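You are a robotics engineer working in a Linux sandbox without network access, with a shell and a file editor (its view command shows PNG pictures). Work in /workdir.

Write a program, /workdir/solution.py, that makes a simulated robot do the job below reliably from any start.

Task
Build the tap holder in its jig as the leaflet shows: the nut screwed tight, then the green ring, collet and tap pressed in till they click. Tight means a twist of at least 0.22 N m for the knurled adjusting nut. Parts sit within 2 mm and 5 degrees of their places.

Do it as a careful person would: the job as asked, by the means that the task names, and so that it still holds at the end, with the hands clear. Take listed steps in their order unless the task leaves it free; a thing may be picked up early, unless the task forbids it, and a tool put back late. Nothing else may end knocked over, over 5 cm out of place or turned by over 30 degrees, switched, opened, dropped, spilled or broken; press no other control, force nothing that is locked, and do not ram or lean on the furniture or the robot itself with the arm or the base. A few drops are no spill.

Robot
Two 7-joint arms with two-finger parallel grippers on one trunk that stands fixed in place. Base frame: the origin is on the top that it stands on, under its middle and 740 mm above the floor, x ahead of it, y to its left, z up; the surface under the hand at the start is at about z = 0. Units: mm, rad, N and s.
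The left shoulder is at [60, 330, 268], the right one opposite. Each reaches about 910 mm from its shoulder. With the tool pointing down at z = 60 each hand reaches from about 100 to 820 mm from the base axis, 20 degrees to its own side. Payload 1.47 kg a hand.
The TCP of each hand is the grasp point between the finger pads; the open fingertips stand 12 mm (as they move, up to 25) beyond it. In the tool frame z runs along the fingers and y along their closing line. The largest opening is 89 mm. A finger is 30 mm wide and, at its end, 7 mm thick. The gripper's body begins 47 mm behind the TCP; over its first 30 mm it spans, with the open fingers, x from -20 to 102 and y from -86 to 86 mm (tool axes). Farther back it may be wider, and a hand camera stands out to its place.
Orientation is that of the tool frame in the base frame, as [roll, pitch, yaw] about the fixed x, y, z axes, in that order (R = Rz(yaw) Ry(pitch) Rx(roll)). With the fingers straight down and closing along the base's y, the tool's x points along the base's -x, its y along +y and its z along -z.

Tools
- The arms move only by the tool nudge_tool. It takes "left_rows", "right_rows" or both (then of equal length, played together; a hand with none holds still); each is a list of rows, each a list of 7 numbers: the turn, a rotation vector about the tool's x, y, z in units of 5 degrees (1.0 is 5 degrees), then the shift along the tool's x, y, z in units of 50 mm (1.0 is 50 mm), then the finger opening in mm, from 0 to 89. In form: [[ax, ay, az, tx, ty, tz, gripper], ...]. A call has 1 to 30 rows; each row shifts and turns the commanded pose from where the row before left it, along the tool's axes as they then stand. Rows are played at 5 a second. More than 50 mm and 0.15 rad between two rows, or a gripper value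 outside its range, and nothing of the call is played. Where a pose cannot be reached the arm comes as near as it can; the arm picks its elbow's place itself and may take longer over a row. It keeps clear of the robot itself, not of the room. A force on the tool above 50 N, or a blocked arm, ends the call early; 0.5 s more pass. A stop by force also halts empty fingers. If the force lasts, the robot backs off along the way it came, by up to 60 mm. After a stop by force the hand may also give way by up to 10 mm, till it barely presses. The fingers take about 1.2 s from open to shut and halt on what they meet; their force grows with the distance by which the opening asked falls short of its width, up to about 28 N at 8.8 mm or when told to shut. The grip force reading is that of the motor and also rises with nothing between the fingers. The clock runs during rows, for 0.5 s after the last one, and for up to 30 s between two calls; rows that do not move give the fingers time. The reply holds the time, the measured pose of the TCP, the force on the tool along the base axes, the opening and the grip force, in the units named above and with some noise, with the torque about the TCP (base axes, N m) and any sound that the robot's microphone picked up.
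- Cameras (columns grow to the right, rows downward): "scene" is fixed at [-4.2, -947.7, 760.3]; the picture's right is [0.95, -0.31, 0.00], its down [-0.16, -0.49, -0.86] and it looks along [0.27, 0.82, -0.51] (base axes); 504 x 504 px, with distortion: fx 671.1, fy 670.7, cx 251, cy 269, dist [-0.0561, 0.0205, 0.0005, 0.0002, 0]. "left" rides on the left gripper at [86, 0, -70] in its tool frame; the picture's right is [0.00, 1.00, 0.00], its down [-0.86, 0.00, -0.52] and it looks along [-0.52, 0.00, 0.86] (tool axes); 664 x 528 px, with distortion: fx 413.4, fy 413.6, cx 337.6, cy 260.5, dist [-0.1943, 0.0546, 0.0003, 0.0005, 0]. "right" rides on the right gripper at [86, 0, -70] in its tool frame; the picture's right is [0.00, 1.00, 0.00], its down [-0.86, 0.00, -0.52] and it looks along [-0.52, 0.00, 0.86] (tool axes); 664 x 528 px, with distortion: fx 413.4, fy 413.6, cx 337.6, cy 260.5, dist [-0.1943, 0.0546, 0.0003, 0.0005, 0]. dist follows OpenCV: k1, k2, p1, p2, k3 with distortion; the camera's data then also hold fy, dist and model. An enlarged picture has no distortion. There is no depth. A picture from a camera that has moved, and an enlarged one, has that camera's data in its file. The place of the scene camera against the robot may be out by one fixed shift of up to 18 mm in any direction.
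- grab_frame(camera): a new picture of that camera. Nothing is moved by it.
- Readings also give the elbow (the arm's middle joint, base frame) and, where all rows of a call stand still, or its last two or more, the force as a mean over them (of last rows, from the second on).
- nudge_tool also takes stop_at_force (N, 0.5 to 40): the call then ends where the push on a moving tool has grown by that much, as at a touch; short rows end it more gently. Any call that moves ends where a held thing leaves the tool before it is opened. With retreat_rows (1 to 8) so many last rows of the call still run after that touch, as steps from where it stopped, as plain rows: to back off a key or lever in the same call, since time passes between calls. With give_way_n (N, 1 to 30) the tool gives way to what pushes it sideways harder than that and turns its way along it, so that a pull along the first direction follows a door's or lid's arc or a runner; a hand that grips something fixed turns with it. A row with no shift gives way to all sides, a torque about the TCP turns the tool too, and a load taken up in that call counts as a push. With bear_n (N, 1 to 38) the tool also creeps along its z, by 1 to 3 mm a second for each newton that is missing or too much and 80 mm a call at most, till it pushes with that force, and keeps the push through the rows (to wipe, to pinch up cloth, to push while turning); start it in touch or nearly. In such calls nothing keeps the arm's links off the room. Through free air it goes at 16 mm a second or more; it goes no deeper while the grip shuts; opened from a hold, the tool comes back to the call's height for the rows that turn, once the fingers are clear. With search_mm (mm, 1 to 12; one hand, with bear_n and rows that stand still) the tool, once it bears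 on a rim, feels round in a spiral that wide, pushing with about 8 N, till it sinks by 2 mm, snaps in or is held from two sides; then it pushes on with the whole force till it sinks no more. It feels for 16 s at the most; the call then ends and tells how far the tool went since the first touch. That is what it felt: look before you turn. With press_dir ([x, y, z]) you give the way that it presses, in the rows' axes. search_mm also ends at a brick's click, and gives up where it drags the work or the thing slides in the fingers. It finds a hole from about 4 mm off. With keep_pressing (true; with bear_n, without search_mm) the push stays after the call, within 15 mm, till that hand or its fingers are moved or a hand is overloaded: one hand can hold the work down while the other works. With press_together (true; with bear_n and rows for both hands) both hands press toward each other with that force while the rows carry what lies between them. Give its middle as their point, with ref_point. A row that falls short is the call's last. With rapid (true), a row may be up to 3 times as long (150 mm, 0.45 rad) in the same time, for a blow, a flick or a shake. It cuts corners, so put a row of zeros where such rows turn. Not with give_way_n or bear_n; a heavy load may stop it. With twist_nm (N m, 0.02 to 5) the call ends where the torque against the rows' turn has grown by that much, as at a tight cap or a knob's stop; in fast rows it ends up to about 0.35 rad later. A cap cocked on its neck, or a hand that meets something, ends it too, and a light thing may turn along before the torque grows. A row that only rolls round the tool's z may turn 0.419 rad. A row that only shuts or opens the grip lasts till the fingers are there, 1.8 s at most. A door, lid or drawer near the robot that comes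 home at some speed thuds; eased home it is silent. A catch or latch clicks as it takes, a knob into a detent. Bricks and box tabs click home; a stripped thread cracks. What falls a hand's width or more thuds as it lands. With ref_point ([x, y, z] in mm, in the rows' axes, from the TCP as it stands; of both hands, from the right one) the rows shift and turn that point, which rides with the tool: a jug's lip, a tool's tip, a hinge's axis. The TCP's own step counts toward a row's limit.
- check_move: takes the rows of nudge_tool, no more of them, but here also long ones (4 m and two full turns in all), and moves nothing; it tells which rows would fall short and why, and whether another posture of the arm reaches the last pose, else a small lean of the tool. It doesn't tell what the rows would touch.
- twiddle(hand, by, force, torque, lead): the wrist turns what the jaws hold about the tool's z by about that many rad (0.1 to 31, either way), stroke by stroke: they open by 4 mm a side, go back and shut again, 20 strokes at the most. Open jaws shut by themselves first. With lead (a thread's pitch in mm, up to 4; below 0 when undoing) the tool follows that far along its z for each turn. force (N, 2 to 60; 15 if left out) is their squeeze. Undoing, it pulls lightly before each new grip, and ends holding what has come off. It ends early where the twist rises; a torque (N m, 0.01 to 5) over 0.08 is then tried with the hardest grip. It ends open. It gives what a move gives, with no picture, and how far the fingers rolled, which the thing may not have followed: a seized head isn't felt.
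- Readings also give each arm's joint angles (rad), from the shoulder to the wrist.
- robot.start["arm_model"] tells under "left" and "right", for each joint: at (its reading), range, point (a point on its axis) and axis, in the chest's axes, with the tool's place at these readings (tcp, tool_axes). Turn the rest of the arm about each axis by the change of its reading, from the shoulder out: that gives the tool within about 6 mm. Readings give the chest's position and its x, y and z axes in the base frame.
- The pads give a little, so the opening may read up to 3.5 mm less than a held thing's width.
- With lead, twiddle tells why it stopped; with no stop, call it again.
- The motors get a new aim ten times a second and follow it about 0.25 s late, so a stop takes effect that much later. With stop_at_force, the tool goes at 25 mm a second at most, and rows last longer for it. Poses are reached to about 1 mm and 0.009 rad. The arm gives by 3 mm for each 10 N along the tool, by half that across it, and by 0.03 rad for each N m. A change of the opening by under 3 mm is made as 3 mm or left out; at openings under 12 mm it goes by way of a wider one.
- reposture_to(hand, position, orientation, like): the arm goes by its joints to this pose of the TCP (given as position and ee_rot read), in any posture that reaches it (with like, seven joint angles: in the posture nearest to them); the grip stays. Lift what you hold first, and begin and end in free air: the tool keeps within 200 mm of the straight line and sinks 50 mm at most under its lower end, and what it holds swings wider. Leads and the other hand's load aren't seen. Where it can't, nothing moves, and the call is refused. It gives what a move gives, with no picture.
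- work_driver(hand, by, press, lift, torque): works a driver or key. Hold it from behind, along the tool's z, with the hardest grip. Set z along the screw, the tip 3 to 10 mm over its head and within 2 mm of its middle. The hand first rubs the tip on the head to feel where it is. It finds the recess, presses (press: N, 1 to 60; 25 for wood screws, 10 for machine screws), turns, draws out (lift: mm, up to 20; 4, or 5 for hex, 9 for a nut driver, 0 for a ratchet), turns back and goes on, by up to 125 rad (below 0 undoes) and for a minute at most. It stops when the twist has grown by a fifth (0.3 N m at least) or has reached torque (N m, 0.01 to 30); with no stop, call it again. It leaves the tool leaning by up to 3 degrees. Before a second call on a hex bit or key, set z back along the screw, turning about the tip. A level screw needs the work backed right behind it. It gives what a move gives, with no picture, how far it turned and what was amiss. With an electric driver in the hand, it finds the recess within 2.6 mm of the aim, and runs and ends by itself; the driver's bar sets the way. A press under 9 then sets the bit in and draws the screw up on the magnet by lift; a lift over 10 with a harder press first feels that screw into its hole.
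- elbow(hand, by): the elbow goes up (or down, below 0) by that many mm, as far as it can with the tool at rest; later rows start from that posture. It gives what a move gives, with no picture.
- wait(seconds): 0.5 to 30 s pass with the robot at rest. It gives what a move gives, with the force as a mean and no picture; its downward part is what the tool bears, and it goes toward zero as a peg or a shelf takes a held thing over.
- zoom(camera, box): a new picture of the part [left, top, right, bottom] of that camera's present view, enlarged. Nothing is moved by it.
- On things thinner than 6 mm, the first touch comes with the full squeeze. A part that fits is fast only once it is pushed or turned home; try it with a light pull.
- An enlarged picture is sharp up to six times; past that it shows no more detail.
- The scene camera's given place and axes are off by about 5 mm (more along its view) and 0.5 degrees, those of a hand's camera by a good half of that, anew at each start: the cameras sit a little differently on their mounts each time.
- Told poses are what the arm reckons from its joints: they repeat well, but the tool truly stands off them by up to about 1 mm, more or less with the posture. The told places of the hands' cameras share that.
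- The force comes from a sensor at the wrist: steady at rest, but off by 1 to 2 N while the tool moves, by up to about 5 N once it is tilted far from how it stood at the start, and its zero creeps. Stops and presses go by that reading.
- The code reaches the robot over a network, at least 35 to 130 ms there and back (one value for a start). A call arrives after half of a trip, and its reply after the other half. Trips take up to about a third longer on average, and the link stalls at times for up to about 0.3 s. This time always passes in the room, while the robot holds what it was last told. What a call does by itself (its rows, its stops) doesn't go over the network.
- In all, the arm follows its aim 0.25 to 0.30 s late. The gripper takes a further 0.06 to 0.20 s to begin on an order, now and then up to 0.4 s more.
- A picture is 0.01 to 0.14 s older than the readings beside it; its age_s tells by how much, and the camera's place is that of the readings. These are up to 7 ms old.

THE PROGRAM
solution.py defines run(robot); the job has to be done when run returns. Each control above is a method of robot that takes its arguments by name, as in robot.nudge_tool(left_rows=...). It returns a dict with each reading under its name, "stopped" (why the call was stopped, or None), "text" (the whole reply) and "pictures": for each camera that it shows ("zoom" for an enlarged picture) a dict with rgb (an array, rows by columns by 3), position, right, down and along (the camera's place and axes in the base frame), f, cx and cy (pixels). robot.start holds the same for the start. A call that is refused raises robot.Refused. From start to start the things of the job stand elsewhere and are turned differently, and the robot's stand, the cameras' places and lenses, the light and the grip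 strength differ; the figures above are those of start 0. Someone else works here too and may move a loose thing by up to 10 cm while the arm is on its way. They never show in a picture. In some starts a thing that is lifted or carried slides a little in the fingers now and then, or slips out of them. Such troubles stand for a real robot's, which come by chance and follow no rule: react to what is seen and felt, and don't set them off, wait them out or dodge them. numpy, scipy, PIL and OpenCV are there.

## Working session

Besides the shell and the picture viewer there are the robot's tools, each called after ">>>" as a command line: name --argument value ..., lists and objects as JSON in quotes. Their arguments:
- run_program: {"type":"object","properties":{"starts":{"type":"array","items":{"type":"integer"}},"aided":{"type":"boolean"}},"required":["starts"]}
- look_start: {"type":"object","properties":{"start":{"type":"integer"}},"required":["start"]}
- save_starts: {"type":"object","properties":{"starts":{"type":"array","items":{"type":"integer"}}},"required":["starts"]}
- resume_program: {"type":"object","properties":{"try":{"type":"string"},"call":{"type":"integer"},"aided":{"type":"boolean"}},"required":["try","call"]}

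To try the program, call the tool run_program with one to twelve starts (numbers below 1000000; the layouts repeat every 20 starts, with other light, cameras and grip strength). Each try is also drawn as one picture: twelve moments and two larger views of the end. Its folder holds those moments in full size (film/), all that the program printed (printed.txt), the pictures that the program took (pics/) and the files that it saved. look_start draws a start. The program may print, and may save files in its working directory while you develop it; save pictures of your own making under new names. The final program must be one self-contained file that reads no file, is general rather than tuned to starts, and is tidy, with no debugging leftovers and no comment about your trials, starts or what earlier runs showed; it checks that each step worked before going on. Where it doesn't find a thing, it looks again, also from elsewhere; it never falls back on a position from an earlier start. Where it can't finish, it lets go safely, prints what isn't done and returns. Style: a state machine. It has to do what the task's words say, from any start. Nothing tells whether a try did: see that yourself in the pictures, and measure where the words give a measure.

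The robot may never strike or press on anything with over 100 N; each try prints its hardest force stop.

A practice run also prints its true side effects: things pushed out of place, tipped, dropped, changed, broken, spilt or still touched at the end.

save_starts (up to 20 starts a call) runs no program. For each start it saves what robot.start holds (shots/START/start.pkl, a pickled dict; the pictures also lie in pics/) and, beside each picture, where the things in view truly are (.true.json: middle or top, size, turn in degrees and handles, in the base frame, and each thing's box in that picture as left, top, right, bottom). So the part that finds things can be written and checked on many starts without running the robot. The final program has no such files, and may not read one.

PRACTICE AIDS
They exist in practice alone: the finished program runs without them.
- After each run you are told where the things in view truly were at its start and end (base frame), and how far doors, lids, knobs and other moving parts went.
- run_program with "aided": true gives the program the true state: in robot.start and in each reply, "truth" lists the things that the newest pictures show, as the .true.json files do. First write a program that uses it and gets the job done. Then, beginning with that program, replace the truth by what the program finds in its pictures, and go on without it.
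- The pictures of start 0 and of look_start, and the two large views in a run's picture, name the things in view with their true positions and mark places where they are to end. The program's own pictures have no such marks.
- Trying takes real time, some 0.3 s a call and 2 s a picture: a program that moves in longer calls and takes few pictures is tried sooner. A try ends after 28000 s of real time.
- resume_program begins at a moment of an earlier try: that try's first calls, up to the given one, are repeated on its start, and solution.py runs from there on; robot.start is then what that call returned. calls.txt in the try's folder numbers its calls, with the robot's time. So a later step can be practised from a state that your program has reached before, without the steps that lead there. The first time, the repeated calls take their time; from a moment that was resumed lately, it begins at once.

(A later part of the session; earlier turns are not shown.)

```bash
cd /workdir; cat src/40_arm* src/50_bench*
```

```text
# ---------------------------------------------------------------- arms

DOWN = np.diag([-1.0, 1.0, -1.0])
WIDE_OPEN = 89.0


def pointing_down(yaw, pitch=0.0):
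    """Tool axes with the fingers down; a positive pitch tips the hand toward its camera's side."""
    return turn(Z, yaw) @ DOWN @ turn(Y, -pitch)


def tip_depth(opening):
    """How far the fingertips stand beyond the TCP."""
    return np.interp(opening, [0, 12, 22, 35, 44, 55, 70, 89], [24.6, 25.4, 25.5, 24.9, 23.9, 22.3, 19, 12.4])


def fingers(opening, closed=None):
    """Blocks round the fingers in the tool frame, with all they sweep when they shut to `closed`."""
    closed = opening if closed is None else closed
    tip, inner, outer = tip_depth(closed), closed / 2, opening / 2
    root, knuckle = tip_depth(opening) - 40, 51 + 0.4 * opening
    blocks = [((-15.5, 15.5), (inner, outer + 7), (root, tip)),
              ((-9.5, 9.5), (outer, outer + 13), (root - 5, tip - 9)),
              ((-10, 10), (outer + 3, (outer + 13 + knuckle) / 2), (-70, root + 4)),
              ((-10, 10), (outer + 3, knuckle), (-90, root - 14))]
    return [Box(DARK, x, np.multiply(y, side), z) for x, y, z in blocks for side in (1, -1)]


PALM = [Box(PALE, (-24, 24), (-50, 50), (-90, -47)), Box(PALE, (-38, 38), (-50, 50), (-150, -90)),
        Box(PALE, (-45, 45), (-45, 45), (-290, -150)), Box(DARK, (-58, -30), (-18, 18), (-122, -82)),
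        Box(DARK, (70, 112), (-15, 15), (-104, -62)), Box(DARK, (30, 95), (-15, 15), (-130, -90))]


@cache
def bulk(opening, closed=None):
    """The low and high corners of the hand's blocks, with the fingertips cut short and room round the rest."""
    low, high = np.array([(block.low, block.high) for block in fingers(opening, closed) + PALM]).transpose(1, 0, 2)
    high[:2, 2] -= 2
    margin = np.repeat([0, 1, 2, 3, 6], [2, 2, 2, 2, len(PALM)])[:, None]
    return low - margin, high + margin


def angle_about(axis, u, v):
    return np.arctan2(np.cross(u, v) @ axis, (u * v).sum(-1) - (u @ axis) * (v @ axis))


def two_turns(a, b, u, v, sign):
    """Angles s and t with turn(a, s) turn(b, t) u = v, for axes square to each other."""
    along_a, along_b = v @ a, u @ b
    with np.errstate(invalid="ignore"):
        across = sign * np.sqrt((u * u).sum(-1) - along_a ** 2 - along_b ** 2)
    between = along_a[:, None] * a + along_b[:, None] * b + across[:, None] * np.cross(a, b)
    return angle_about(a, between, v), angle_about(b, u, between)


class Arm:
    """The kinematics of one arm."""

    def __init__(self, model, chest):
        self.at, self.range = np.array(model["at"]), np.array(model["range"])
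        self.point, self.axis = np.array(model["point"]) + chest, unit(model["axis"])
        axes = Rotation.from_matrix(np.array(model["tool_axes"]).T).as_matrix()
        self.home = frame(axes, np.array(model["tcp"]) + chest)

    def joint(self, i, angle):
        R = turn(self.axis[i], angle)
        return frame(R, self.point[i] - R @ self.point[i])

    def link(self, q, last):
        T = np.eye(4)
        for i in range(last + 1):
            T = T @ self.joint(i, q[..., i] - self.at[i])
        return T

    def tool(self, q):
        return self.link(q, 6) @ self.home

    def forearm(self, q):
        """Points from the elbow to the wrist."""
        return apply(self.link(q, 3), np.linspace(self.point[3], self.point[4], 8))

    def postures(self, T):
        """Joint angles that give the tool's pose with the wrist bent forward, over the last joint's range."""
        axis, shoulder, elbow, wrist = self.axis, self.point[1], self.point[3], self.point[4]
        rolls = np.arange(*self.range[6], 0.05) - self.at[6]
        t7, s4, s5, s1 = grid(rolls, (1, -1), (1, -1), (1, -1)).T
        G = T @ np.linalg.inv(self.home) @ self.joint(6, -t7)
        reach = np.linalg.norm(apply(G, wrist) - shoulder, axis=1)
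        upper, fore = np.linalg.norm(shoulder - elbow), np.linalg.norm(wrist - elbow)
        cos = (upper ** 2 + fore ** 2 - reach ** 2) / (2 * upper * fore)
        t4 = angle_about(axis[3], wrist - elbow, shoulder - elbow) + s4 * np.arccos(np.clip(cos, -1, 1))
        t5, t6 = two_turns(axis[4], axis[5], apply(np.linalg.inv(G), shoulder) - wrist,
                           apply(self.joint(3, -t4), shoulder) - wrist, s5)
        solved = (abs(cos) < 0.99) & np.isfinite(t5)
        if not solved.any():
            return np.zeros((0, 7))
        G, t4, t5, t6, t7, s1 = (a[solved] for a in (G, t4, t5, t6, t7, s1))
        R = (G @ self.joint(5, -t6) @ self.joint(4, -t5) @ self.joint(3, -t4))[:, :3, :3]
        t1, t2 = np.nan_to_num(two_turns(axis[0], axis[1], np.tile(axis[2], (len(R), 1)), R @ axis[2], s1))
        t3 = angle_about(axis[2], axis[1], turn(axis[1], -t2) @ turn(axis[0], -t1) @ R @ axis[1])
        middle = self.range.mean(1)
        q = wrap(np.stack([t1, t2, t3, t4, t5, t6, t7], 1) + self.at - middle) + middle
        return q[((q > self.range[:, 0] + 0.05) & (q < self.range[:, 1] - 0.05)).all(1) & (q[:, 5] > 0)]

    def posture(self, T, like=None):
        """The easiest joint angles for a pose, with the elbow up, and how strained they are."""
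        q = self.postures(T)
        if not len(q):
            return None, np.inf
        room = np.minimum(q - self.range[:, 0], self.range[:, 1] - q)
        strain = (q ** 2 @ (0.15, 0, 0.6, 0, 0.3, 0, 0.03) + (np.maximum(0.35 - room, 0) ** 2).sum(1) * 12
                  + np.maximum(480 - apply(self.link(q, 3), self.point[3])[:, 2], 0) / 120
                  + np.maximum(0.35 - q[:, 5], 0) * 3 + np.maximum(0.2 - room[:, 3], 0) * 25)
        best = (strain + (0 if like is None else 3 * ((q - like) ** 2).sum(1))).argmin()
        return q[best], strain[best]


class Trouble(Exception):
    """A move went wrong, or the held part has left the fingers."""


class Hand:
    """One arm with its gripper and camera."""

    def __init__(self, robot, name):
        self.robot, self.name, self.side = robot, name, 1 if name == "left" else -1
        self.arm = Arm(robot.start["arm_model"][name], np.array(robot.start["chest position"]))
        self.camera = Camera(robot.start["pictures"][name])
        self.sounds = ""
        self.read(robot.start)
        self.aim, self.opening, self.held_width = self.pose, WIDE_OPEN, None

    def read(self, reply):
        def own(key):
            return np.array(reply[f"{self.name}_{key}"], float)

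        self.pose = frame(Rotation.from_euler("xyz", own("ee_rot")).as_matrix(), own("position"))
        self.q, self.width, self.force = own("joint angles"), float(own("grip_width")), own("wrist_force")
        self.stopped = reply.get("stopped") or ""
        self.sounds += str(reply.get("heard") or "")

    def call(self, control, aim=None, **arguments):
        """Runs a control of the robot that is to end at `aim`."""
        self.read(getattr(self.robot, control)(**arguments))
        arrived = aim is not None and not self.stopped and self.is_at(aim, 2.5)
        self.aim = aim if arrived else self.pose
        if self.held_width is not None and self.width < self.held_width - 4:
            self.held_width = None
            raise Trouble("the part left the fingers")

    def is_at(self, T, within):
        return np.linalg.norm((T - self.pose)[:3, 3]) < within and angle_from(self.pose, T) < within / 80

    @property
    def is_pushed(self):
        return np.linalg.norm(self.force) > 15

    @property
    def freer_way(self):
        """The sense round the upright, 1 or -1, in which the wrist has more of its range left."""
        return -1 if self.q[6] * self.arm.link(self.q, 6)[2, :3] @ self.arm.axis[6] > 0 else 1

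    def rows(self, poses):
        return [[*(rotation_between(a, b) / deg(5)).tolist(), *((b - a)[:3, 3] @ a[:3, :3] / 50).tolist(), self.opening]
                for a, b in zip([self.aim, *poses], poses)]

    def way(self, goals, step, sweep):
        return [pose for a, b in zip([self.aim, *goals], goals) for pose in between(a, b, step, sweep)]

    def play(self, poses, aim, **guard):
        self.call("nudge_tool", aim, **{f"{self.name}_rows": self.rows(poses)}, **guard)

    def move(self, *goals, step=40.0, sweep=0.14, must_reach=True, **guard):
        """Goes through the poses in straight lines; tells whether it got there without the guard stopping it."""
        poses = self.way(goals, step, sweep)
        for first in range(0, len(poses), 30):
            leg = poses[first:first + 30]
            self.play(leg, leg[-1], **guard)
            if self.stopped and not guard:
                raise Trouble(self.stopped)
            if self.stopped or not self.is_at(leg[-1], 12):
                if must_reach and not self.stopped:
                    raise Trouble("the arm fell short")
                return False
        return True

    def can_move(self, *goals):
        rows = self.rows(self.way(goals, 400.0, 1.0))
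        return "fall short" not in self.robot.check_move(**{f"{self.name}_rows": rows})["text"]

    def shift(self, by, **how):
        return self.move(shifted(self.aim, by), **how)

    def advance(self, direction, distance, force=4.0, step=1.5):
        """Feels its way ahead till something stands firm; gives the distance that was left."""
        end = self.pose[:3, 3] + direction * distance
        for _ in range(8):
            arrived = self.shift(direction * distance, step=step, stop_at_force=force)
            distance, before = (end - self.pose[:3, 3]) @ direction, distance
            if arrived or distance < 0.3 or distance > before - 0.6:
                break
        return distance

    def push_to_click(self, limit):
        """From a light touch, pushes down harder and harder till there is a click or the force is at the limit,
        then eases off. The arm yields sideways under load, so each step also steers it back."""
        start, rest, pushed = self.pose, self.force, np.zeros(3)
        while "snap" not in self.sounds and (self.force - rest)[2] < limit and pushed[2] > -40:
            by = ((start - self.pose)[:3, 3] + 0.2 * (self.force - rest)) * (1, 1, 0) - 2.5 * Z
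            self.play([shifted(self.aim, np.clip(by, -2.5, 2.5))], None)
            if self.stopped:
                return
            pushed += np.clip(by, -2.5, 2.5)
        self.play(self.way([shifted(self.aim, -pushed)], 5.0, 1.0), None)

    def grip(self, opening):
        self.opening, self.held_width = float(min(opening, WIDE_OPEN)), None
        self.move(self.aim)

    def reposture(self, T, q, may_split=True):
        """Goes to a pose by the joints, in two halves if need be; tells whether the arm found a way."""
        try:
            self.call("reposture_to", T, hand=self.name, position=T[:3, 3].tolist(), like=q.tolist(),
                      orientation=Rotation.from_matrix(T[:3, :3]).as_euler("xyz").tolist())
        except self.robot.Refused:
            half = (self.q + q) / 2
            return may_split and self.reposture(self.arm.tool(half), half, False) and self.reposture(T, q, False)
        if self.stopped or self.is_pushed:
            raise Trouble(self.stopped or "the hand has met something")
        return True

    def unwind(self):
        """Frees an arm that has wound itself up against the trunk."""
        self.move(about(self.aim[:3, 3], turn(Z, 0.5 * self.freer_way)) @ self.aim, must_reach=False)
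        self.call("elbow", hand=self.name, by=80)

    def look(self, target=None, radius=None):
        """A picture of all that lies within the radius of the target, or of the whole view."""
        box = self.camera.box(self.pose, target, radius)
        picture = self.robot.zoom(camera=self.name, box=box)["pictures"]["zoom"]
        return View(picture, self.camera, self.pose, self.width)


# ---------------------------------------------------------------- the bench

TABLE = np.array([400.0, 0, 0])

# How far a pose may be out, in three shifts and three turns.
ROUGH = np.array([3, 3, 3, 0.15, 0.15, 0.15])
CLOSE = np.array([2, 2, 0.7, 0.02, 0.02, 0.02])
SLIDING = np.array([10, 10, 0, 0, 0, 0.1])


def attitudes_of(kind, lean, grain):
    """The ways in which a part may rest at this lean, with its mark at the origin; and the mark's height."""
    R = turn(Y, deg(lean))
    count = 1 + int(np.sin(deg(lean)) * np.pi * kind.shape.size / grain / (3.2 if kind.is_ring else 2))
    turned = turn(Z, np.arange(count) * 2 * np.pi / count) @ R
    return frame(turned, -turned @ Z * kind.mark), -((kind.shape.cloud(4.0) - Z * kind.mark) @ R[2]).min()


def best_of(things):
    return max(things, key=lambda thing: thing.quality, default=None)


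class Bench:
    """What is known of the things on the table."""

    def __init__(self):
        self.furniture = {TRUNK: Thing(TRUNK, np.eye(4))}
        self.loose, self.built, self.false_leads, self.bumps = [], [], [], []

    @property
    def middle(self):
        """The middle of the table, where the jig is bolted to it."""
        return self.furniture[JIG].pose[:3, 3] if JIG in self.furniture else TABLE

    def things(self, but=None):
        return [thing for thing in (*self.furniture.values(), *self.loose, *self.built) if thing is not but]

    def near(self, place, radius, but=None):
        return [thing for thing in self.things(but)
                if np.linalg.norm((thing.cloud(12.0) - place)[:, :2], axis=1).min() < radius]

    def cloud(self, step, but=None):
        return np.vstack([thing.cloud(step) for thing in self.things(but)])

    def sightings(self, kind):
        return [thing for thing in self.loose if thing.shape is kind.shape]

    def place_furniture(self, views, shape, look, yaws, reach, grain):
        """Finds a piece of furniture: where it last stood, or else anywhere by the way it looks at first."""
        def fitted(model, pose):
            return best_of(align([view], model, pose, SLIDING, grain * 1.3)
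                           for view in showing(views, apply(pose, model.middle)) or views)

        best = fitted(shape, self.furniture[shape].pose) if shape in self.furniture else None
        if not is_sure(best):
            places = TABLE + grid(span(*reach, grain), span(-480, 480, grain), [0])
            places = places[np.any([view.shows(places) & (view.tinted(MAT, places, 30) < 0.3) for view in views], 0)]
            scored = search(views, look, [flat(0, 0, 0, yaw) for yaw in yaws], places, grain)
            best = best_of(fitted(look, pose) for pose in best_few(look, scored, 6))
        if is_sure(best):
            self.furniture[shape] = Thing(shape, best.pose, best.outline, best.colour)

    def find_furniture(self, overhead, ahead):
        self.place_furniture(ahead, LEAFLET, LEAFLET, span(-2.7, -0.45, 0.05), (0, 380), 9)
        if JIG not in self.furniture:
            self.place_furniture(overhead, JIG, JIG, span(-np.pi / 2, np.pi / 2, 0.13)[1:], (-280, 200), 5)
        for each in BOARDS:
            self.place_furniture(overhead, each.bare, each.full, span(-np.pi, np.pi, 0.1)[1:], (-280, 200), 7)
        return len(self.furniture) == 3 + len(BOARDS)

    def ground(self, around, reach, grain, but=None):
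        """The places round a point on which a part may rest."""
        places = around * (1, 1, 0) + grid(span(-reach[0], reach[0], grain), span(-reach[1], reach[1], grain), [0])
        cloud, levels = self.cloud(8.0, but), [places]
        for height in (10, 20, 38):
            support = KDTree(cloud[abs(cloud[:, 2] - height) < 1.5] * (1, 1, 0))
            levels.append(places[support.query(places, distance_upper_bound=10)[0] < 10] + Z * height)
        on_axis = places[np.linalg.norm(places - self.middle, axis=1) < 7]
        return np.vstack(levels + [on_axis + Z * height for height in span(15, 125, grain)])

    def clashes(self, thing, others):
        """Whether the thing would take up the room of the table or of one of the others."""
        core = apply(thing.pose, thing.shape.core())
        inside = core[:, 2] < -1
        for other in others:
            if np.linalg.norm(other.centre - thing.centre) < 0.7 * (other.shape.size + thing.shape.size):
                inside |= other.shape.contains(apply(np.linalg.inv(other.pose), core))
        return inside.mean() > 0.25

    def candidates(self, kind, views, ground, grain, others):
        """The poses on the ground that go best with the views, each after its score."""
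        scored = []
        for lean in kind.leans:
            attitudes, height = attitudes_of(kind, lean, grain)
            places = ground + Z * height
            places = places[np.any([view.tinted(kind.colour, places, 0.35 * kind.width) > 0.15 for view in views], 0)]
            unlikely = 0.15 * ramp(lean, 30, 60) if kind.is_ring else 0
            scored += [(score - unlikely, pose) for score, pose in search(views, kind.shape, attitudes, places, grain)]
        scored.sort(key=lambda s: -s[0])
        return list(islice((s for s in scored if not self.clashes(Thing(kind.shape, s[1]), others)), 150))

    def is_new(self, kind, place):
        return all(np.linalg.norm((place - thing.centre)[:2]) > 30 for thing in self.sightings(kind))

    def at_station(self, kind, views):
        """A part of this kind that stands at its place on a board."""
        poses = [self.furniture[each.bare].pose @ flat(*place) for each in BOARDS if each.bare in self.furniture
                 for owner, place in each.stations if owner is kind]
        best = best_of(align(showing(views, pose[:3, 3]), kind.shape, pose, CLOSE, 3.0)
                       for pose in poses if self.is_new(kind, pose[:3, 3]) and self.doubt(pose[:3, 3]) < 0.2)
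        return best if best and best.outline > 0.3 and best.colour > 0.4 else None

    def doubt(self, place):
        """What speaks against a part being at the place: looks there that were in vain, and a far reach."""
        in_vain = sum(np.linalg.norm((place - other)[:2]) < 30 for other in self.false_leads)
        return 0.15 * in_vain + 0.12 * ramp(max(abs(place - self.middle)[:2] - (190, 520)), 0, 60)

    def spot(self, kind, views):
        """The likeliest sign of a part of this kind among what the known things don't account for."""
        def credit(place):
            """A thing that stands out from bare mat is less easily mistaken."""
            mat = max((view.tinted(MAT, place[None], 40)[0] for view in showing(views, place)), default=0)
            return 0.25 * (mat - 0.3) - self.doubt(place)

        others = self.things()
        fresh = [view.apart_from(others, kind.colour) for view in views]
        scored = self.candidates(kind, fresh, self.ground(self.middle - 55 * X, (315, 665), 2.5), 2.5, others)
        things = [(score, Thing(kind.shape, pose)) for score, pose in scored if score > 0.35]
        things = [(score + credit(t.centre), t) for score, t in things if self.is_new(kind, t.centre)]
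        fits = [align(showing(views, apply(pose, kind.shape.middle)), kind.shape, pose, ROUGH, 3.5)
                for pose in best_few(kind.shape, [(score, t.pose) for score, t in things], 12)]
        best = best_of(fit for fit in fits if is_sure(fit) and fit.outline - self.doubt(fit.centre) > 0.55)
        score, lead = max(things, key=lambda s: s[0], default=(0, None))
        return best or (lead if score > (0.35 if kind.colour == SHINY else 0.5) else None)

    def take_stock(self, views, wanted):
        """Notes where those of the wanted parts seem to be whose places aren't known."""
        for find in (self.at_station, self.spot):
            for kind in PLAINEST_FIRST:
                for _ in range(wanted.count(kind) - len(self.sightings(kind))):
                    lead = find(kind, views)
                    self.loose += [lead] if lead else []

    def make_out(self, lead, views, reach):
        """Puts the exact pose of a part in place of the lead, from close views; gives None if it isn't there."""
        kind = KIND_OF[lead.shape]
        others = [thing for thing in self.near(lead.centre, reach + 60, lead)
                  if thing not in self.loose or is_sure(thing)]
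        ground = self.ground(lead.centre, [reach + kind.shape.size / 4] * 2, 2.0, lead)
        scored = self.candidates(kind, [view.with_streaks() for view in views], ground, 2.0, others)
        fits = [align(views, kind.shape, pose, ROUGH, 3.0) for pose in (lead.pose, *best_few(kind.shape, scored, 10))]
        best = max((fit for fit in fits if not self.clashes(fit, others)), default=None,
                   key=lambda fit: fit.quality - 0.004 * np.linalg.norm(fit.centre - lead.centre))
        best = best and align(views, kind.shape, best.pose, ROUGH, 1.5, screens=others)
        if not is_sure(best):
            return None
        self.loose[self.loose.index(lead)] = best
        return best
```

```bash
cd /workdir; cat src/55_planner*
```

```text
# ---------------------------------------------------------------- planning

YAWS = deg(np.arange(0, 360, 30))
LEANS = 12, 18, 25, 33, 39, 45, 55, 65, 77, 90, 103, 115, 130, 145      # between fingers and part, in degrees
STEEPEST = deg(62)      # of the fingers from upright
TRAVEL_HEIGHTS = 200, 270, 340, 420

# How far from the table's middle a hand may go toward its back and its far corners, where signs stand.
OUTWARD, BOUNDS = unit([X, X + Y, X - Y]), np.array([370, 720, 720])


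def aimed(target, distance, yaw, pitch):
    """The tool's pose at which its camera looks at the target from that far."""
    R = pointing_down(yaw, pitch)
    return frame(R, target - R @ apply(LENS, Z * distance))


def least(tool, blocks, direction=Z):
    """How far in each direction the hindmost corner lies of blocks that ride on the tool."""
    along = (direction @ tool[:3, :3])[..., None, :]
    return direction @ tool[:3, 3] + np.minimum(blocks[0] * along, blocks[1] * along).sum(-1).min(-1)


def lean_of(hold):
    """The angle between the fingers and the axis of the part in them."""
    return angle_between(hold[:3, 2], -Z)


def can_insert(kind, grip, hold):
    return grip is kind.grips[0] and lean_of(hold) < deg(63 if kind is TAP else 32 if kind.is_ring else 21)


def can_stand(kind, grip, hold):
    """Whether the part stands by itself, and the hand keeps clear of the table when it stands it there."""
    clearance = least(np.linalg.inv(hold), bulk(grip.width + 14, grip.width))
    return kind is not TAP and lean_of(hold) < STEEPEST and clearance > 3


@cache
def holds(kind, grip):
    """The ways to hold a part by a grip: their costs, and the part's poses in the tool frame."""
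    line, found = np.outer(np.linspace(grip.low, grip.high, 15), Z) - grip.middle, []
    for lean in deg([sign * a for a in LEANS for sign in (1, -1)] + [0]):
        R = turn(Y, lean) @ DOWN
        for aside, depth in grid((0, 5, -5, 10, -10), np.arange(-12, 21, 2.0 if kind in (BODY, COLLET) else 1.0)):
            contact = line @ R.T + (aside, 0, -depth)
            inset = np.min([15 - abs(contact[:, 0]), -contact[:, 2], contact[:, 2] + 38], 0)
            cover = min(ramp(inset, 0, 3 if kind.is_ring else 6).mean() * max((grip.high - grip.low) / 22, 1), 1)
            if cover < (0.06 if kind is TAP else 0.15):
                continue
            hold = frame(R, (aside, 0, tip_depth(grip.width) - depth) - R @ grip.middle)
            if can_insert(kind, grip, hold):
                cost = abs(lean) * 4 + 0.3 * max(-least(np.linalg.inv(hold), bulk(grip.width)) - 1, 0)
            else:
                cost = (7 if can_stand(kind, grip, hold) else 14) + 3 * kind.grips.index(grip)
            found.append((cost + 8 * (1 - cover) + 0.04 * abs(aside) + 0.01 * depth, hold))
    return [np.array(column) for column in zip(*found)]


@dataclass
class Grasp:
    cost: float
    tool: np.ndarray
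    grip: Grip
    hold: np.ndarray
    opening: float
    room: float


class Planner:
    """Finds poses and ways for one hand, and the part that it may hold, clear of the things on the bench."""

    def __init__(self, hand, bench, load=None):
        self.hand, self.bench, self.blocks = hand, bench, bulk(hand.opening)
        self.handy_spot = TABLE + Y * hand.side * 240
        if load is not None:
            low, high = bulk(round(hand.width))
            self.blocks = np.vstack([low, load.min(0)]), np.vstack([high, load.max(0)])

    def room(self, tool, blocks, cloud, table=True):
        """How far the blocks, which ride on the tool, stay from the cloud, the table and the bounds."""
        low, high = blocks
        points = (cloud - tool[:3, 3]) @ tool[:3, :3]
        points = points[((points > low.min(0) - 25) & (points < high.max(0) + 25)).all(1)]
        gaps = np.maximum(low[:, None] - points, points - high[:, None]).max(2)
        within = BOUNDS + OUTWARD @ self.bench.middle + least(tool, blocks, -OUTWARD)
        return min(gaps.min(initial=25), least(tool, blocks) if table else 25, within.min())

    def forearm_is_clear(self, q):
        leaflet = self.bench.furniture.get(LEAFLET)
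        points = self.hand.arm.forearm(q)
        return leaflet is None or np.linalg.norm(leaflet.cloud(30.0)[:, None] - points, axis=-1).min() > 70

    def strain(self, tool):
        """How awkward the pose is for the arm."""
        q, strain = self.hand.arm.posture(tool)
        if q is None or not self.forearm_is_clear(q):
            return np.inf
        bumps = sum(np.linalg.norm((tool[:3, 3] - bump)[:2]) < 80 for bump in self.bench.bumps)
        return strain + 0.15 * abs(q - self.hand.q).max() + 20 * bumps

    def cramp(self, tool, blocks):
        """The cost of coming so near to the robot's fixed parts that the arm might refuse."""
        return 0.04 * max(14 - self.room(tool, blocks, TRUNK.cloud(9.0), table=False), 0) ** 2

    def travel(self, goal):
        """Takes the hand up, over by its joints, and down to a pose; tells whether there was a way."""
        hand, arm, cloud = self.hand, self.hand.arm, self.bench.cloud(12.0)

        def is_clear(first, last):
            return all(self.room(arm.tool(q), self.blocks, cloud) > 12 and self.forearm_is_clear(q)
                       for q in np.linspace(first, last, 24)[1:-1])

        at_goal = arm.posture(goal)[0]
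        for height in TRAVEL_HEIGHTS if LEAFLET in self.bench.furniture else TRAVEL_HEIGHTS[-1:]:
            start, end = raised(hand.aim, height), raised(goal, height)
            first, last = arm.posture(start, hand.q)[0], arm.posture(end, at_goal)[0]
            reachable = all(len(arm.postures(T)) for T in (end, *between(end, goal, 50, 1)))
            if reachable and is_clear(hand.q if first is None else first, last):
                if not hand.is_at(start, 3):
                    hand.move(start, must_reach=False)
                if is_clear(hand.q, last) and hand.reposture(end, last):
                    if hand.is_at(goal, 1.5) or hand.can_move(goal) and hand.move(goal, must_reach=False):
                        return True
                    break
        return False

    def glide(self, goal):
        """Takes the hand to a pose in straight lines, as low as is safe; tells whether there was such a way."""
        hand, cloud = self.hand, self.bench.cloud(8.0)
        for height in hand.aim[2, 3] + np.array([0, 40, 80, 130, 190]):
            way = raised(hand.aim, height), raised(goal, height), goal
            if all(self.room(T, self.blocks, cloud) > 14 for T in between(*way[:2], 20, 0.2)):
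                return hand.can_move(*way) and hand.move(*way, step=30.0, must_reach=False)
        return False

    def travel_to_any(self, options):
        """Takes the empty hand to one of the poses, each given after a cost, that it reaches with ease."""
        cloud, blocks = self.bench.cloud(12.0), bulk(WIDE_OPEN, 0.0)
        rated = [(cost + self.strain(T), T) for cost, T in options if self.room(T, blocks, cloud) > 14]
        return any(self.travel(T) for cost, T in sorted(rated, key=lambda r: r[0])[:5] if cost < np.inf)

    def go_to_see(self, thing, distance, earlier, best_pitch=0):
        """Takes the camera to a slanting view of the thing, from another side than the earlier views."""
        options, probes = [], some(20, thing.cloud(8.0))[0]
        screens = self.bench.near(thing.centre, 150, thing)
        for yaw, pitch in grid(YAWS, best_pitch + deg([0, -12, 12])):
            T = aimed(thing.centre, distance, yaw, pitch)
            eye = apply(T, LENS[:3, 3])
            apart = min([angle_between(eye - thing.centre, view.eye - thing.centre) for view in earlier] + [1])
            hidden = sum(screen.hides(probes, eye).mean() for screen in screens)
            options.append((8 * max(0.62 - apart, 0) + 4 * hidden + 2 * abs(pitch - best_pitch), T))
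        return self.travel_to_any(options)

    def carry(self, options):
        """Takes the held part to one of the poses of the tool, each given after a cost."""
        hand, cloud = self.hand, self.bench.cloud(8.0)
        rated = [(cost + self.strain(T) + self.cramp(T, self.blocks) + 0.3 * angle_from(hand.aim, T), T)
                 for cost, T in options if self.room(T, self.blocks, cloud) > 6]
        return any(angle_between(hand.aim[:3, 2], T[:3, 2]) < deg(35) and self.glide(T) or self.travel(T)
                   for cost, T in sorted(rated, key=lambda r: r[0])[:8] if cost < np.inf)

    def grasp(self, part, failed):
        """The best way to take hold of a part as it lies, by choice unlike the tool's poses that have failed."""
        kind, axis, best = KIND_OF[part.shape], part.axis, None
        axis = -axis if kind.is_ring and axis[2] < 0 else axis
        axis = Z if axis[2] > np.cos(deg(7)) else axis
        R = turn(Z, heading(axis)) @ turn(Y, angle_between(axis, Z))
        pose = frame(R, part.centre - axis * part.shape.middle[2])
        pose = shifted(pose, Z * max(-Thing(part.shape, pose).cloud(4.0)[:, 2].min(), 0))
        fine, coarse = self.bench.cloud(4.0, part), self.bench.cloud(12.0, part)
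        cloud = np.vstack([fine[np.linalg.norm(fine - part.centre, axis=1) < 55 + part.shape.size / 2],
                           coarse[np.linalg.norm(coarse - part.centre, axis=1) < 350]])
        for grip in kind.grips:
            best = self.better_grasp(best, kind, grip, pose, cloud, failed)
        return best

    def better_grasp(self, best, kind, grip, pose, cloud, failed):
        """The best grasp by this grip of a part in the pose, if that beats the best one so far."""
        own, strains = kind.shape.cloud(4.0), {}
        cloud = np.vstack([cloud, apply(pose, own[np.hypot(*own.T[:2]) > grip.width / 2 + 1])])
        costs, poses = holds(kind, grip)
        tools = pose @ frame(turn(Z, deg(np.arange(0, 360, 10))), np.zeros((36, 3)))[:, None] @ np.linalg.inv(poses)
        tilts, rolls = np.arccos(np.clip(-tools[..., 2, 2], -1, 1)), abs(tools[..., 2, 1])
        costs = np.where(tilts < STEEPEST, costs + tilts ** 2 + 4 * rolls, np.inf)
        for tool in failed:
            costs += 5 * (np.einsum("...ij,ij->...", tools[..., :3, :3], tool[:3, :3]) > 1 + 2 * np.cos(deg(20)))
        for i, j in zip(*np.unravel_index(np.argsort(costs, None), costs.shape)):
            tool, to_beat = tools[i, j], best.cost - 0.05 if best else np.inf
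            if costs[i, j] >= to_beat:
                break
            if least(tool, bulk(grip.width + 7, grip.width)) < 2.5:
                continue
            attitude = i, round(poses[j][0, 2], 3), poses[j][2, 2] > 0
            if attitude not in strains:
                strains[attitude] = 0.6 * self.strain(tool)
            for spare, extra in (5, 6), (7, 1.5), (16, 0):
                cost, (low, high) = costs[i, j] + strains[attitude] + extra, bulk(grip.width + spare, grip.width)
                if cost < to_beat:
                    room = self.room(tool, (low, high), cloud)
                    if room < 1.2:
                        break
                    cost += 8 * max(2.3 - room, 0) + 0.4 * max(7 - self.room(tool, (low, high - 5 * Z), cloud), 0)
                    cost += self.cramp(tool, (low, high))
                    if cost < to_beat:
                        best, to_beat = Grasp(cost, tool, grip, poses[j], grip.width + spare, room), cost
        return best

    def way_out(self, part):
        """A level shift that takes a low part to where it has room and is easy to reach; None if there is none."""
        own, cloud = part.cloud(8.0), self.bench.cloud(4.0, part)
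        walls = KDTree(cloud[cloud[:, 2] > own[:, 2].min() + 2, :2])
        ways = np.array([45 * level(angle) for angle in deg(np.arange(0, 360, 10))])
        room = np.array([[walls.query((own + way * share)[:, :2])[0].min() for share in (0.15, 0.3, 0.6, 1)]
                         for way in ways])
        best = (np.log(room.clip(0, 25) + 1).sum(1) + 0.5 * unit(ways) @ unit(self.handy_spot - part.centre)).argmax()
        return ways[best] if own[:, 2].min() < 12 and own[:, 2].max() < 55 and room[best, -1] > 4 else None

    def resting_places(self, kind, grip, hold):
        """Poses of the tool, each after a cost, that put the held part on a free spot from which it is
        nearer to going in: standing if the hand can do that, else lying where it can be taken from its top."""
        hand, standing = self.hand, can_stand(kind, grip, hold)
        lean = 0 if standing else max(lean_of(hold) - STEEPEST, 0) if kind.is_ring else deg(76 if kind is BODY else 90)
        up = hold[:3, :3].T @ -Z
        R = turn(Y, lean) @ turn(Z, np.pi - heading(up)) if lean else np.eye(3)
        height = -((kind.shape.cloud(4.0) - kind.shape.middle) @ R[2]).min()
        spots = grid(span(230, 480, 25), hand.side * span(-40, 460, 25), [0])
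        free = KDTree(self.bench.cloud(8.0) * (1, 1, 0)).query(spots)[0] - kind.shape.size / 2
        costs = np.linalg.norm(spots - self.handy_spot, axis=1) / 200 - np.minimum(free, 90) / 30
        options = []
        for _ in range(4):
            spot, cost = spots[costs.argmin()], costs.min()
            costs[np.linalg.norm(spots - spot, axis=1) < 70] = np.inf
            for yaw in YAWS:
                pose = frame(turn(Z, yaw) @ R, spot + Z * height) @ frame(p=-kind.shape.middle)
                tool = pose @ np.linalg.inv(hold)
                if lean and not kind.is_ring:
                    regrasp = frame(turn(Z, yaw) @ pointing_down(0, -deg(50)), spot + Z * 40)
                    if self.room(regrasp, bulk(kind.width + 16), self.bench.cloud(12.0)) > 5:
                        options.append((cost + self.strain(regrasp), tool))
                elif self.room(tool, bulk(grip.width + 14), self.bench.cloud(12.0), table=False) > 8:
                    options.append((cost, tool))
        return options
```

```bash
cd /workdir; sed -n 1,270p src/60_job*
```

```text
# ---------------------------------------------------------------- the job

class State(Enum):
    SURVEY = auto()
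    CALIBRATE = auto()
    TAKE_STOCK = auto()
    FIND = auto()
    GRASP = auto()
    DRAG = auto()
    SET_DOWN = auto()
    INSERT = auto()
    KEY = auto()
    SCREW = auto()
    PRESS = auto()
    CHECK = auto()
    RECOVER = auto()
    FINISH = auto()
    END = auto()


@dataclass(frozen=True)
class Step:
    kind: Kind
    top: float      # the height of the part's top once it is home
    then: State     # what follows once it has gone in

    @property
    def seat(self):
        return self.top - self.kind.shape.height


LEAFLET_STEPS = [
    Step(BODY, 111.0, State.KEY), Step(FRICTION_DISC, 57.0, State.CHECK), Step(DRIVE_RING, 66.2, State.CHECK),
    Step(FRICTION_DISC, 70.2, State.CHECK), Step(PRESSURE_PLATE, 75.2, State.CHECK),
    Step(WAVE_SPRING, 80.2, State.CHECK), Step(WAVE_SPRING, 85.2, State.CHECK), Step(SLIP_WASHER, 88.2, State.CHECK),
    Step(NUT, 100.2, State.SCREW), Step(GREEN_RING, 111.0, State.PRESS), Step(COLLET, 123.0, State.PRESS),
    Step(TAP, 182.3, State.PRESS)]

TRIES_PER_STEP = 28
HOVER = 55.0            # above the mouth, where the camera sees both it and the held part
ASIDES = 1.2 * np.array([(0, 0), (0, 0), (-1, 0), (1, 0), (0, 1), (0, -1), (-2, 0), (2, 0), (-3.5, 0), (3.5, 0)])
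BLOCK_TO_SLOT = deg(54.0)   # from where the body's dogs meet the outside of the jig's blocks
DOG_HEIGHT = 8.0
THREAD_PITCH = 1.5
PRESS_LIMIT = 38.0
TIGHT = 0.33            # N m


class Job:
    """The state machine: the method of each state does its work and gives the next state."""

    def __init__(self, robot):
        self.robot, self.bench = robot, Bench()
        self.hands = [Hand(robot, "left"), Hand(robot, "right")]
        self.hand, self.parked, self.calibrated = self.hands[0], [], []
        self.steps, self.tries, self.surveys = list(LEAFLET_STEPS), 0, 0
        self.overhead, self.ahead, self.vain_views = [], [], []
        self.part = self.grip = self.hold = self.axis = None
        self.swap_hands, self.failed_grasps = False, []

    def run(self):
        state = State.SURVEY
        while state is not State.END:
            if state in (State.SURVEY, State.FIND, State.RECOVER):
                self.tries += 1
                state = state if self.tries <= TRIES_PER_STEP else State.FINISH
            try:
                state = getattr(self, state.name.lower())()
            except (Trouble, ValueError, self.robot.Refused) as trouble:
                print(f"{state.name.lower()}: {trouble}")
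                state = State.END if state is State.FINISH else State.RECOVER

    @property
    def step(self):
        return self.steps[0]

    @property
    def kind(self):
        return self.steps[0].kind

    @property
    def planner(self):
        held = self.hand.held_width is not None
        return Planner(self.hand, self.bench, apply(self.hold, self.kind.shape.cloud(8.0)) if held else None)

    @property
    def can_go_in(self):
        return can_insert(self.kind, self.grip, self.hold)

    def is_at_holder(self, place):
        return bool(self.bench.built) and np.linalg.norm(place[:2] - self.bench.built[0].pose[:2, 3]) < 15

    # ---- looking

    def park(self, hand):
        if hand not in self.parked:
            aside = [(0, frame(pointing_down(yaw), (150, hand.side * 680, 400))) for yaw in np.pi + deg([0, 45, -45])]
            if not Planner(hand, self.bench).travel_to_any(aside):
                raise Trouble("no way to park the arm")
            self.parked.append(hand)

    def use(self, hand):
        """Takes one hand for the work, with its fingers open and the other one out of its way."""
        for other in self.hands:
            if other is not hand:
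                self.park(other)
        self.hand, self.parked = hand, [other for other in self.parked if other is not hand]
        if hand.opening < WIDE_OPEN:
            hand.move(raised(hand.aim, TRAVEL_HEIGHTS[0]), must_reach=False)
            hand.grip(WIDE_OPEN)

    def survey(self):
        """Pictures of the whole table, from other places each time."""
        yaw, x, ys = [(0, 340, (330, 100)), (np.pi, 460, (380, 130)), (0, 280, (520, 100))][self.surveys % 3]
        self.surveys += 1
        self.overhead, self.ahead = [], []
        for hand in sorted(self.hands, key=lambda h: h is not self.hand):
            self.use(hand)
            for y in ys:
                target = np.array([x, hand.side * y, 0.0])
                options = [(4 * abs(a), aimed(target, 532, yaw + a, deg(-37))) for a in deg([0, 20, -20, 45, -45])]
                if self.planner.travel_to_any(options):
                    self.overhead.append(hand.look(target, 255))
            target = np.array([600, hand.side * ys[1], 130.0])
            if self.planner.travel_to_any([(abs(a), aimed(target, 520, a, deg(8))) for a in deg([0, 20, -20])]):
                self.ahead.append(hand.look())
        complete = self.overhead and self.ahead and self.bench.find_furniture(self.overhead, self.ahead)
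        if JIG not in self.bench.furniture or not complete and self.surveys < 3:
            return State.SURVEY
        return State.CALIBRATE if len(self.calibrated) < len(self.hands) else State.TAKE_STOCK

    def calibrate(self):
        """Finds how each camera sits on its mount, from views of the empty jig."""
        for hand in sorted(self.hands, key=lambda h: h is not self.hand):
            if hand in self.calibrated:
                continue
            self.use(hand)
            jig, views = self.bench.furniture[JIG], []
            for distance, pitch in (380, 12), (190, 0), (190, -20), (260, 20), (190, 0):
                if self.planner.go_to_see(jig, distance, views, deg(pitch)):
                    views.append(hand.look(jig.centre, 85))
            views += [view for view in showing(self.overhead, jig.centre) if view.camera is hand.camera]
            jig = fit_mount(views, jig)
            if jig is None:
                del self.bench.furniture[JIG]
                return State.SURVEY
            self.bench.furniture[JIG] = jig
            self.calibrated.append(hand)
        self.bench.find_furniture(self.overhead, self.ahead)
        return State.TAKE_STOCK

    def take_stock(self):
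        self.bench.loose = [thing for thing in self.bench.loose if thing.outline]
        self.bench.take_stock(self.overhead, [step.kind for step in self.steps])
        return State.FIND if self.bench.sightings(self.kind) else State.SURVEY

    def find(self):
        """Makes out the next part's pose from close by, and looks around if it isn't where it seemed to be."""
        bench, kind = self.bench, self.kind
        if not bench.sightings(kind):
            return State.SURVEY
        lead = min(bench.sightings(kind), key=lambda thing: np.linalg.norm(thing.centre - self.hand.pose[:3, 3]))
        self.use(self.hands[int(lead.centre[1] < 0) ^ self.swap_hands])
        views = []
        for _ in range(2):
            if self.planner.go_to_see(lead, 240, views + self.vain_views):
                views.append(self.hand.look(lead.centre, 42 + kind.shape.size / 2))
        if not views:
            self.swap_hands = not self.swap_hands
            if self.swap_hands:
                return State.FIND
        self.part = bench.make_out(lead, views, 30) if views else None
        if self.part:
            for other in [thing for thing in bench.near(self.part.centre, 45, self.part) if thing in bench.loose]:
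                bench.make_out(other, views, 10)
            return State.GRASP
        print(f"the {kind.name} isn't where it seemed to be")
        bench.loose.remove(lead)
        bench.false_leads.append(lead.centre)
        self.vain_views += views
        if len(bench.false_leads) % 2 == 0:
            return State.SURVEY
        views = []
        for _ in range(2):
            if self.planner.go_to_see(lead, 380, views):
                views.append(self.hand.look(lead.centre, 180))
        bench.take_stock(views, [step.kind for step in self.steps if step.kind is kind])
        return State.FIND

    # ---- handling

    def approach(self):
        """Takes the hand to where a grasp of the part begins; gives the grasp and how far it is from there."""
        for _ in range(4):
            grasp = self.planner.grasp(self.part, self.failed_grasps)
            if grasp is None:
                break
            self.failed_grasps.append(grasp.tool)
            if self.hand.opening != grasp.opening:
                self.hand.grip(grasp.opening)
            run_up = 40 + tip_depth(grasp.grip.width) - apply(grasp.hold, self.kind.shape.cloud(4.0))[:, 2].min()
            if self.planner.travel(shifted(grasp.tool, -grasp.tool[:3, 2] * run_up)) and self.hand.can_move(grasp.tool):
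                return grasp, run_up
        return None, None

    def grasp(self):
        hand, kind, part = self.hand, self.kind, self.part
        grasp, run_up = self.approach()
        if grasp is None:
            return State.DRAG
        ahead, self.grip = grasp.tool[:3, 2], grasp.grip
        seen = align([hand.look(part.centre, 20 + kind.shape.size / 2)], kind.shape, part.pose, CLOSE, 3.0,
                     screens=self.bench.near(part.centre, 80, part))
        if seen.outline < 0.28 or seen.colour < 0.15 or np.linalg.norm(seen.centre - part.centre) > 3.5:
            print(f"the {kind.name} seems to have moved")
            return State.FIND
        goal = shifted(grasp.tool, seen.centre - part.centre)
        hand.move(shifted(goal, -ahead * (run_up - 32)), step=15.0)
        short = hand.advance(ahead, run_up - 37, 6.0, 4.0)
        if short < 2:
            to_touch = 1.0 if grasp.room < 3.6 and (kind is TAP or kind.shape.height < 6) else 0.0
            short = hand.advance(ahead, (goal - hand.pose)[:3, 3] @ ahead + to_touch) - to_touch
        if short < 2 and hand.stopped:
            hand.shift(-0.5 * ahead)
        if short < 3:
            hand.grip(0)
        if short >= 3 or abs(hand.width - self.grip.width) > 3.5:
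            print(f"the fingers missed the {kind.name}")
            hand.grip(grasp.opening)
            hand.shift(-ahead * run_up, step=15.0)
            return State.FIND
        self.hold = shifted(grasp.hold, (goal - hand.pose)[:3, 3] @ goal[:3, :3] * (1, 0, 1))
        hand.held_width = hand.width
        self.bench.loose.remove(part)
        self.bench.false_leads, self.vain_views, self.failed_grasps, self.swap_hands = [], [], [], False
        if self.is_at_holder(part.centre) and not hand.shift(Z * 12, step=1.5, stop_at_force=3.0):
            print(f"the {kind.name} is fast on the holder")
            self.let_go()
            return State.SCREW if kind is NUT else State.CHECK
        hand.move(shifted(hand.aim, Z * 12), shifted(hand.aim, Z * 24), shifted(hand.aim, Z * 55), step=16.0)
        return State.INSERT if self.can_go_in else State.SET_DOWN

    def drag(self):
        """Draws a part that the fingers can't get round into the open, under their shut tips."""
        hand, part, way = self.hand, self.part, self.planner.way_out(self.part)
        top = np.r_[part.centre[:2], part.cloud(4.0)[:, 2].max() + tip_depth(0)]
        cloud, planner = self.bench.cloud(6.0, part), self.planner
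        tools = [] if way is None else [frame(pointing_down(yaw), top) for yaw in YAWS]
        room = [min(planner.room(shifted(T, way * share), bulk(0.0), cloud) for share in (0, 0.5, 1)) for T in tools]
        hand.grip(0)
        if not self.planner.carry([(-0.2 * r, shifted(T, Z * 20)) for r, T in zip(room, tools) if r > 1]):
            self.swap_hands = not self.swap_hands
            return State.FIND
        hand.advance(-Z, 30, 3.0)
        hand.move(shifted(hand.aim, way), step=4.0, must_reach=False, bear_n=4.0, stop_at_force=15.0)
        part.pose = shifted(part.pose, (hand.pose[:3, 3] - top) * (1, 1, 0))
        hand.shift(Z * 40, step=10.0)
        self.failed_grasps = []
        return State.FIND

    def measure_hold(self, view):
        """Finds how the part now lies in the fingers. One picture tells little about its distance, so it is
        taken to have slid along the fingers or turned between them, unless a shift across them plainly shows."""
        shape, tool, pivot = self.kind.shape, view.tool, self.grip.middle
        pose, axes = tool @ self.hold, tool[:3, :3]
        middle = apply(pose, pivot)
        attitudes = [shifted(about(middle, turn(axes[:, 1], a)) @ pose, -middle) for a in deg(span(-48, 48, 4))]
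```

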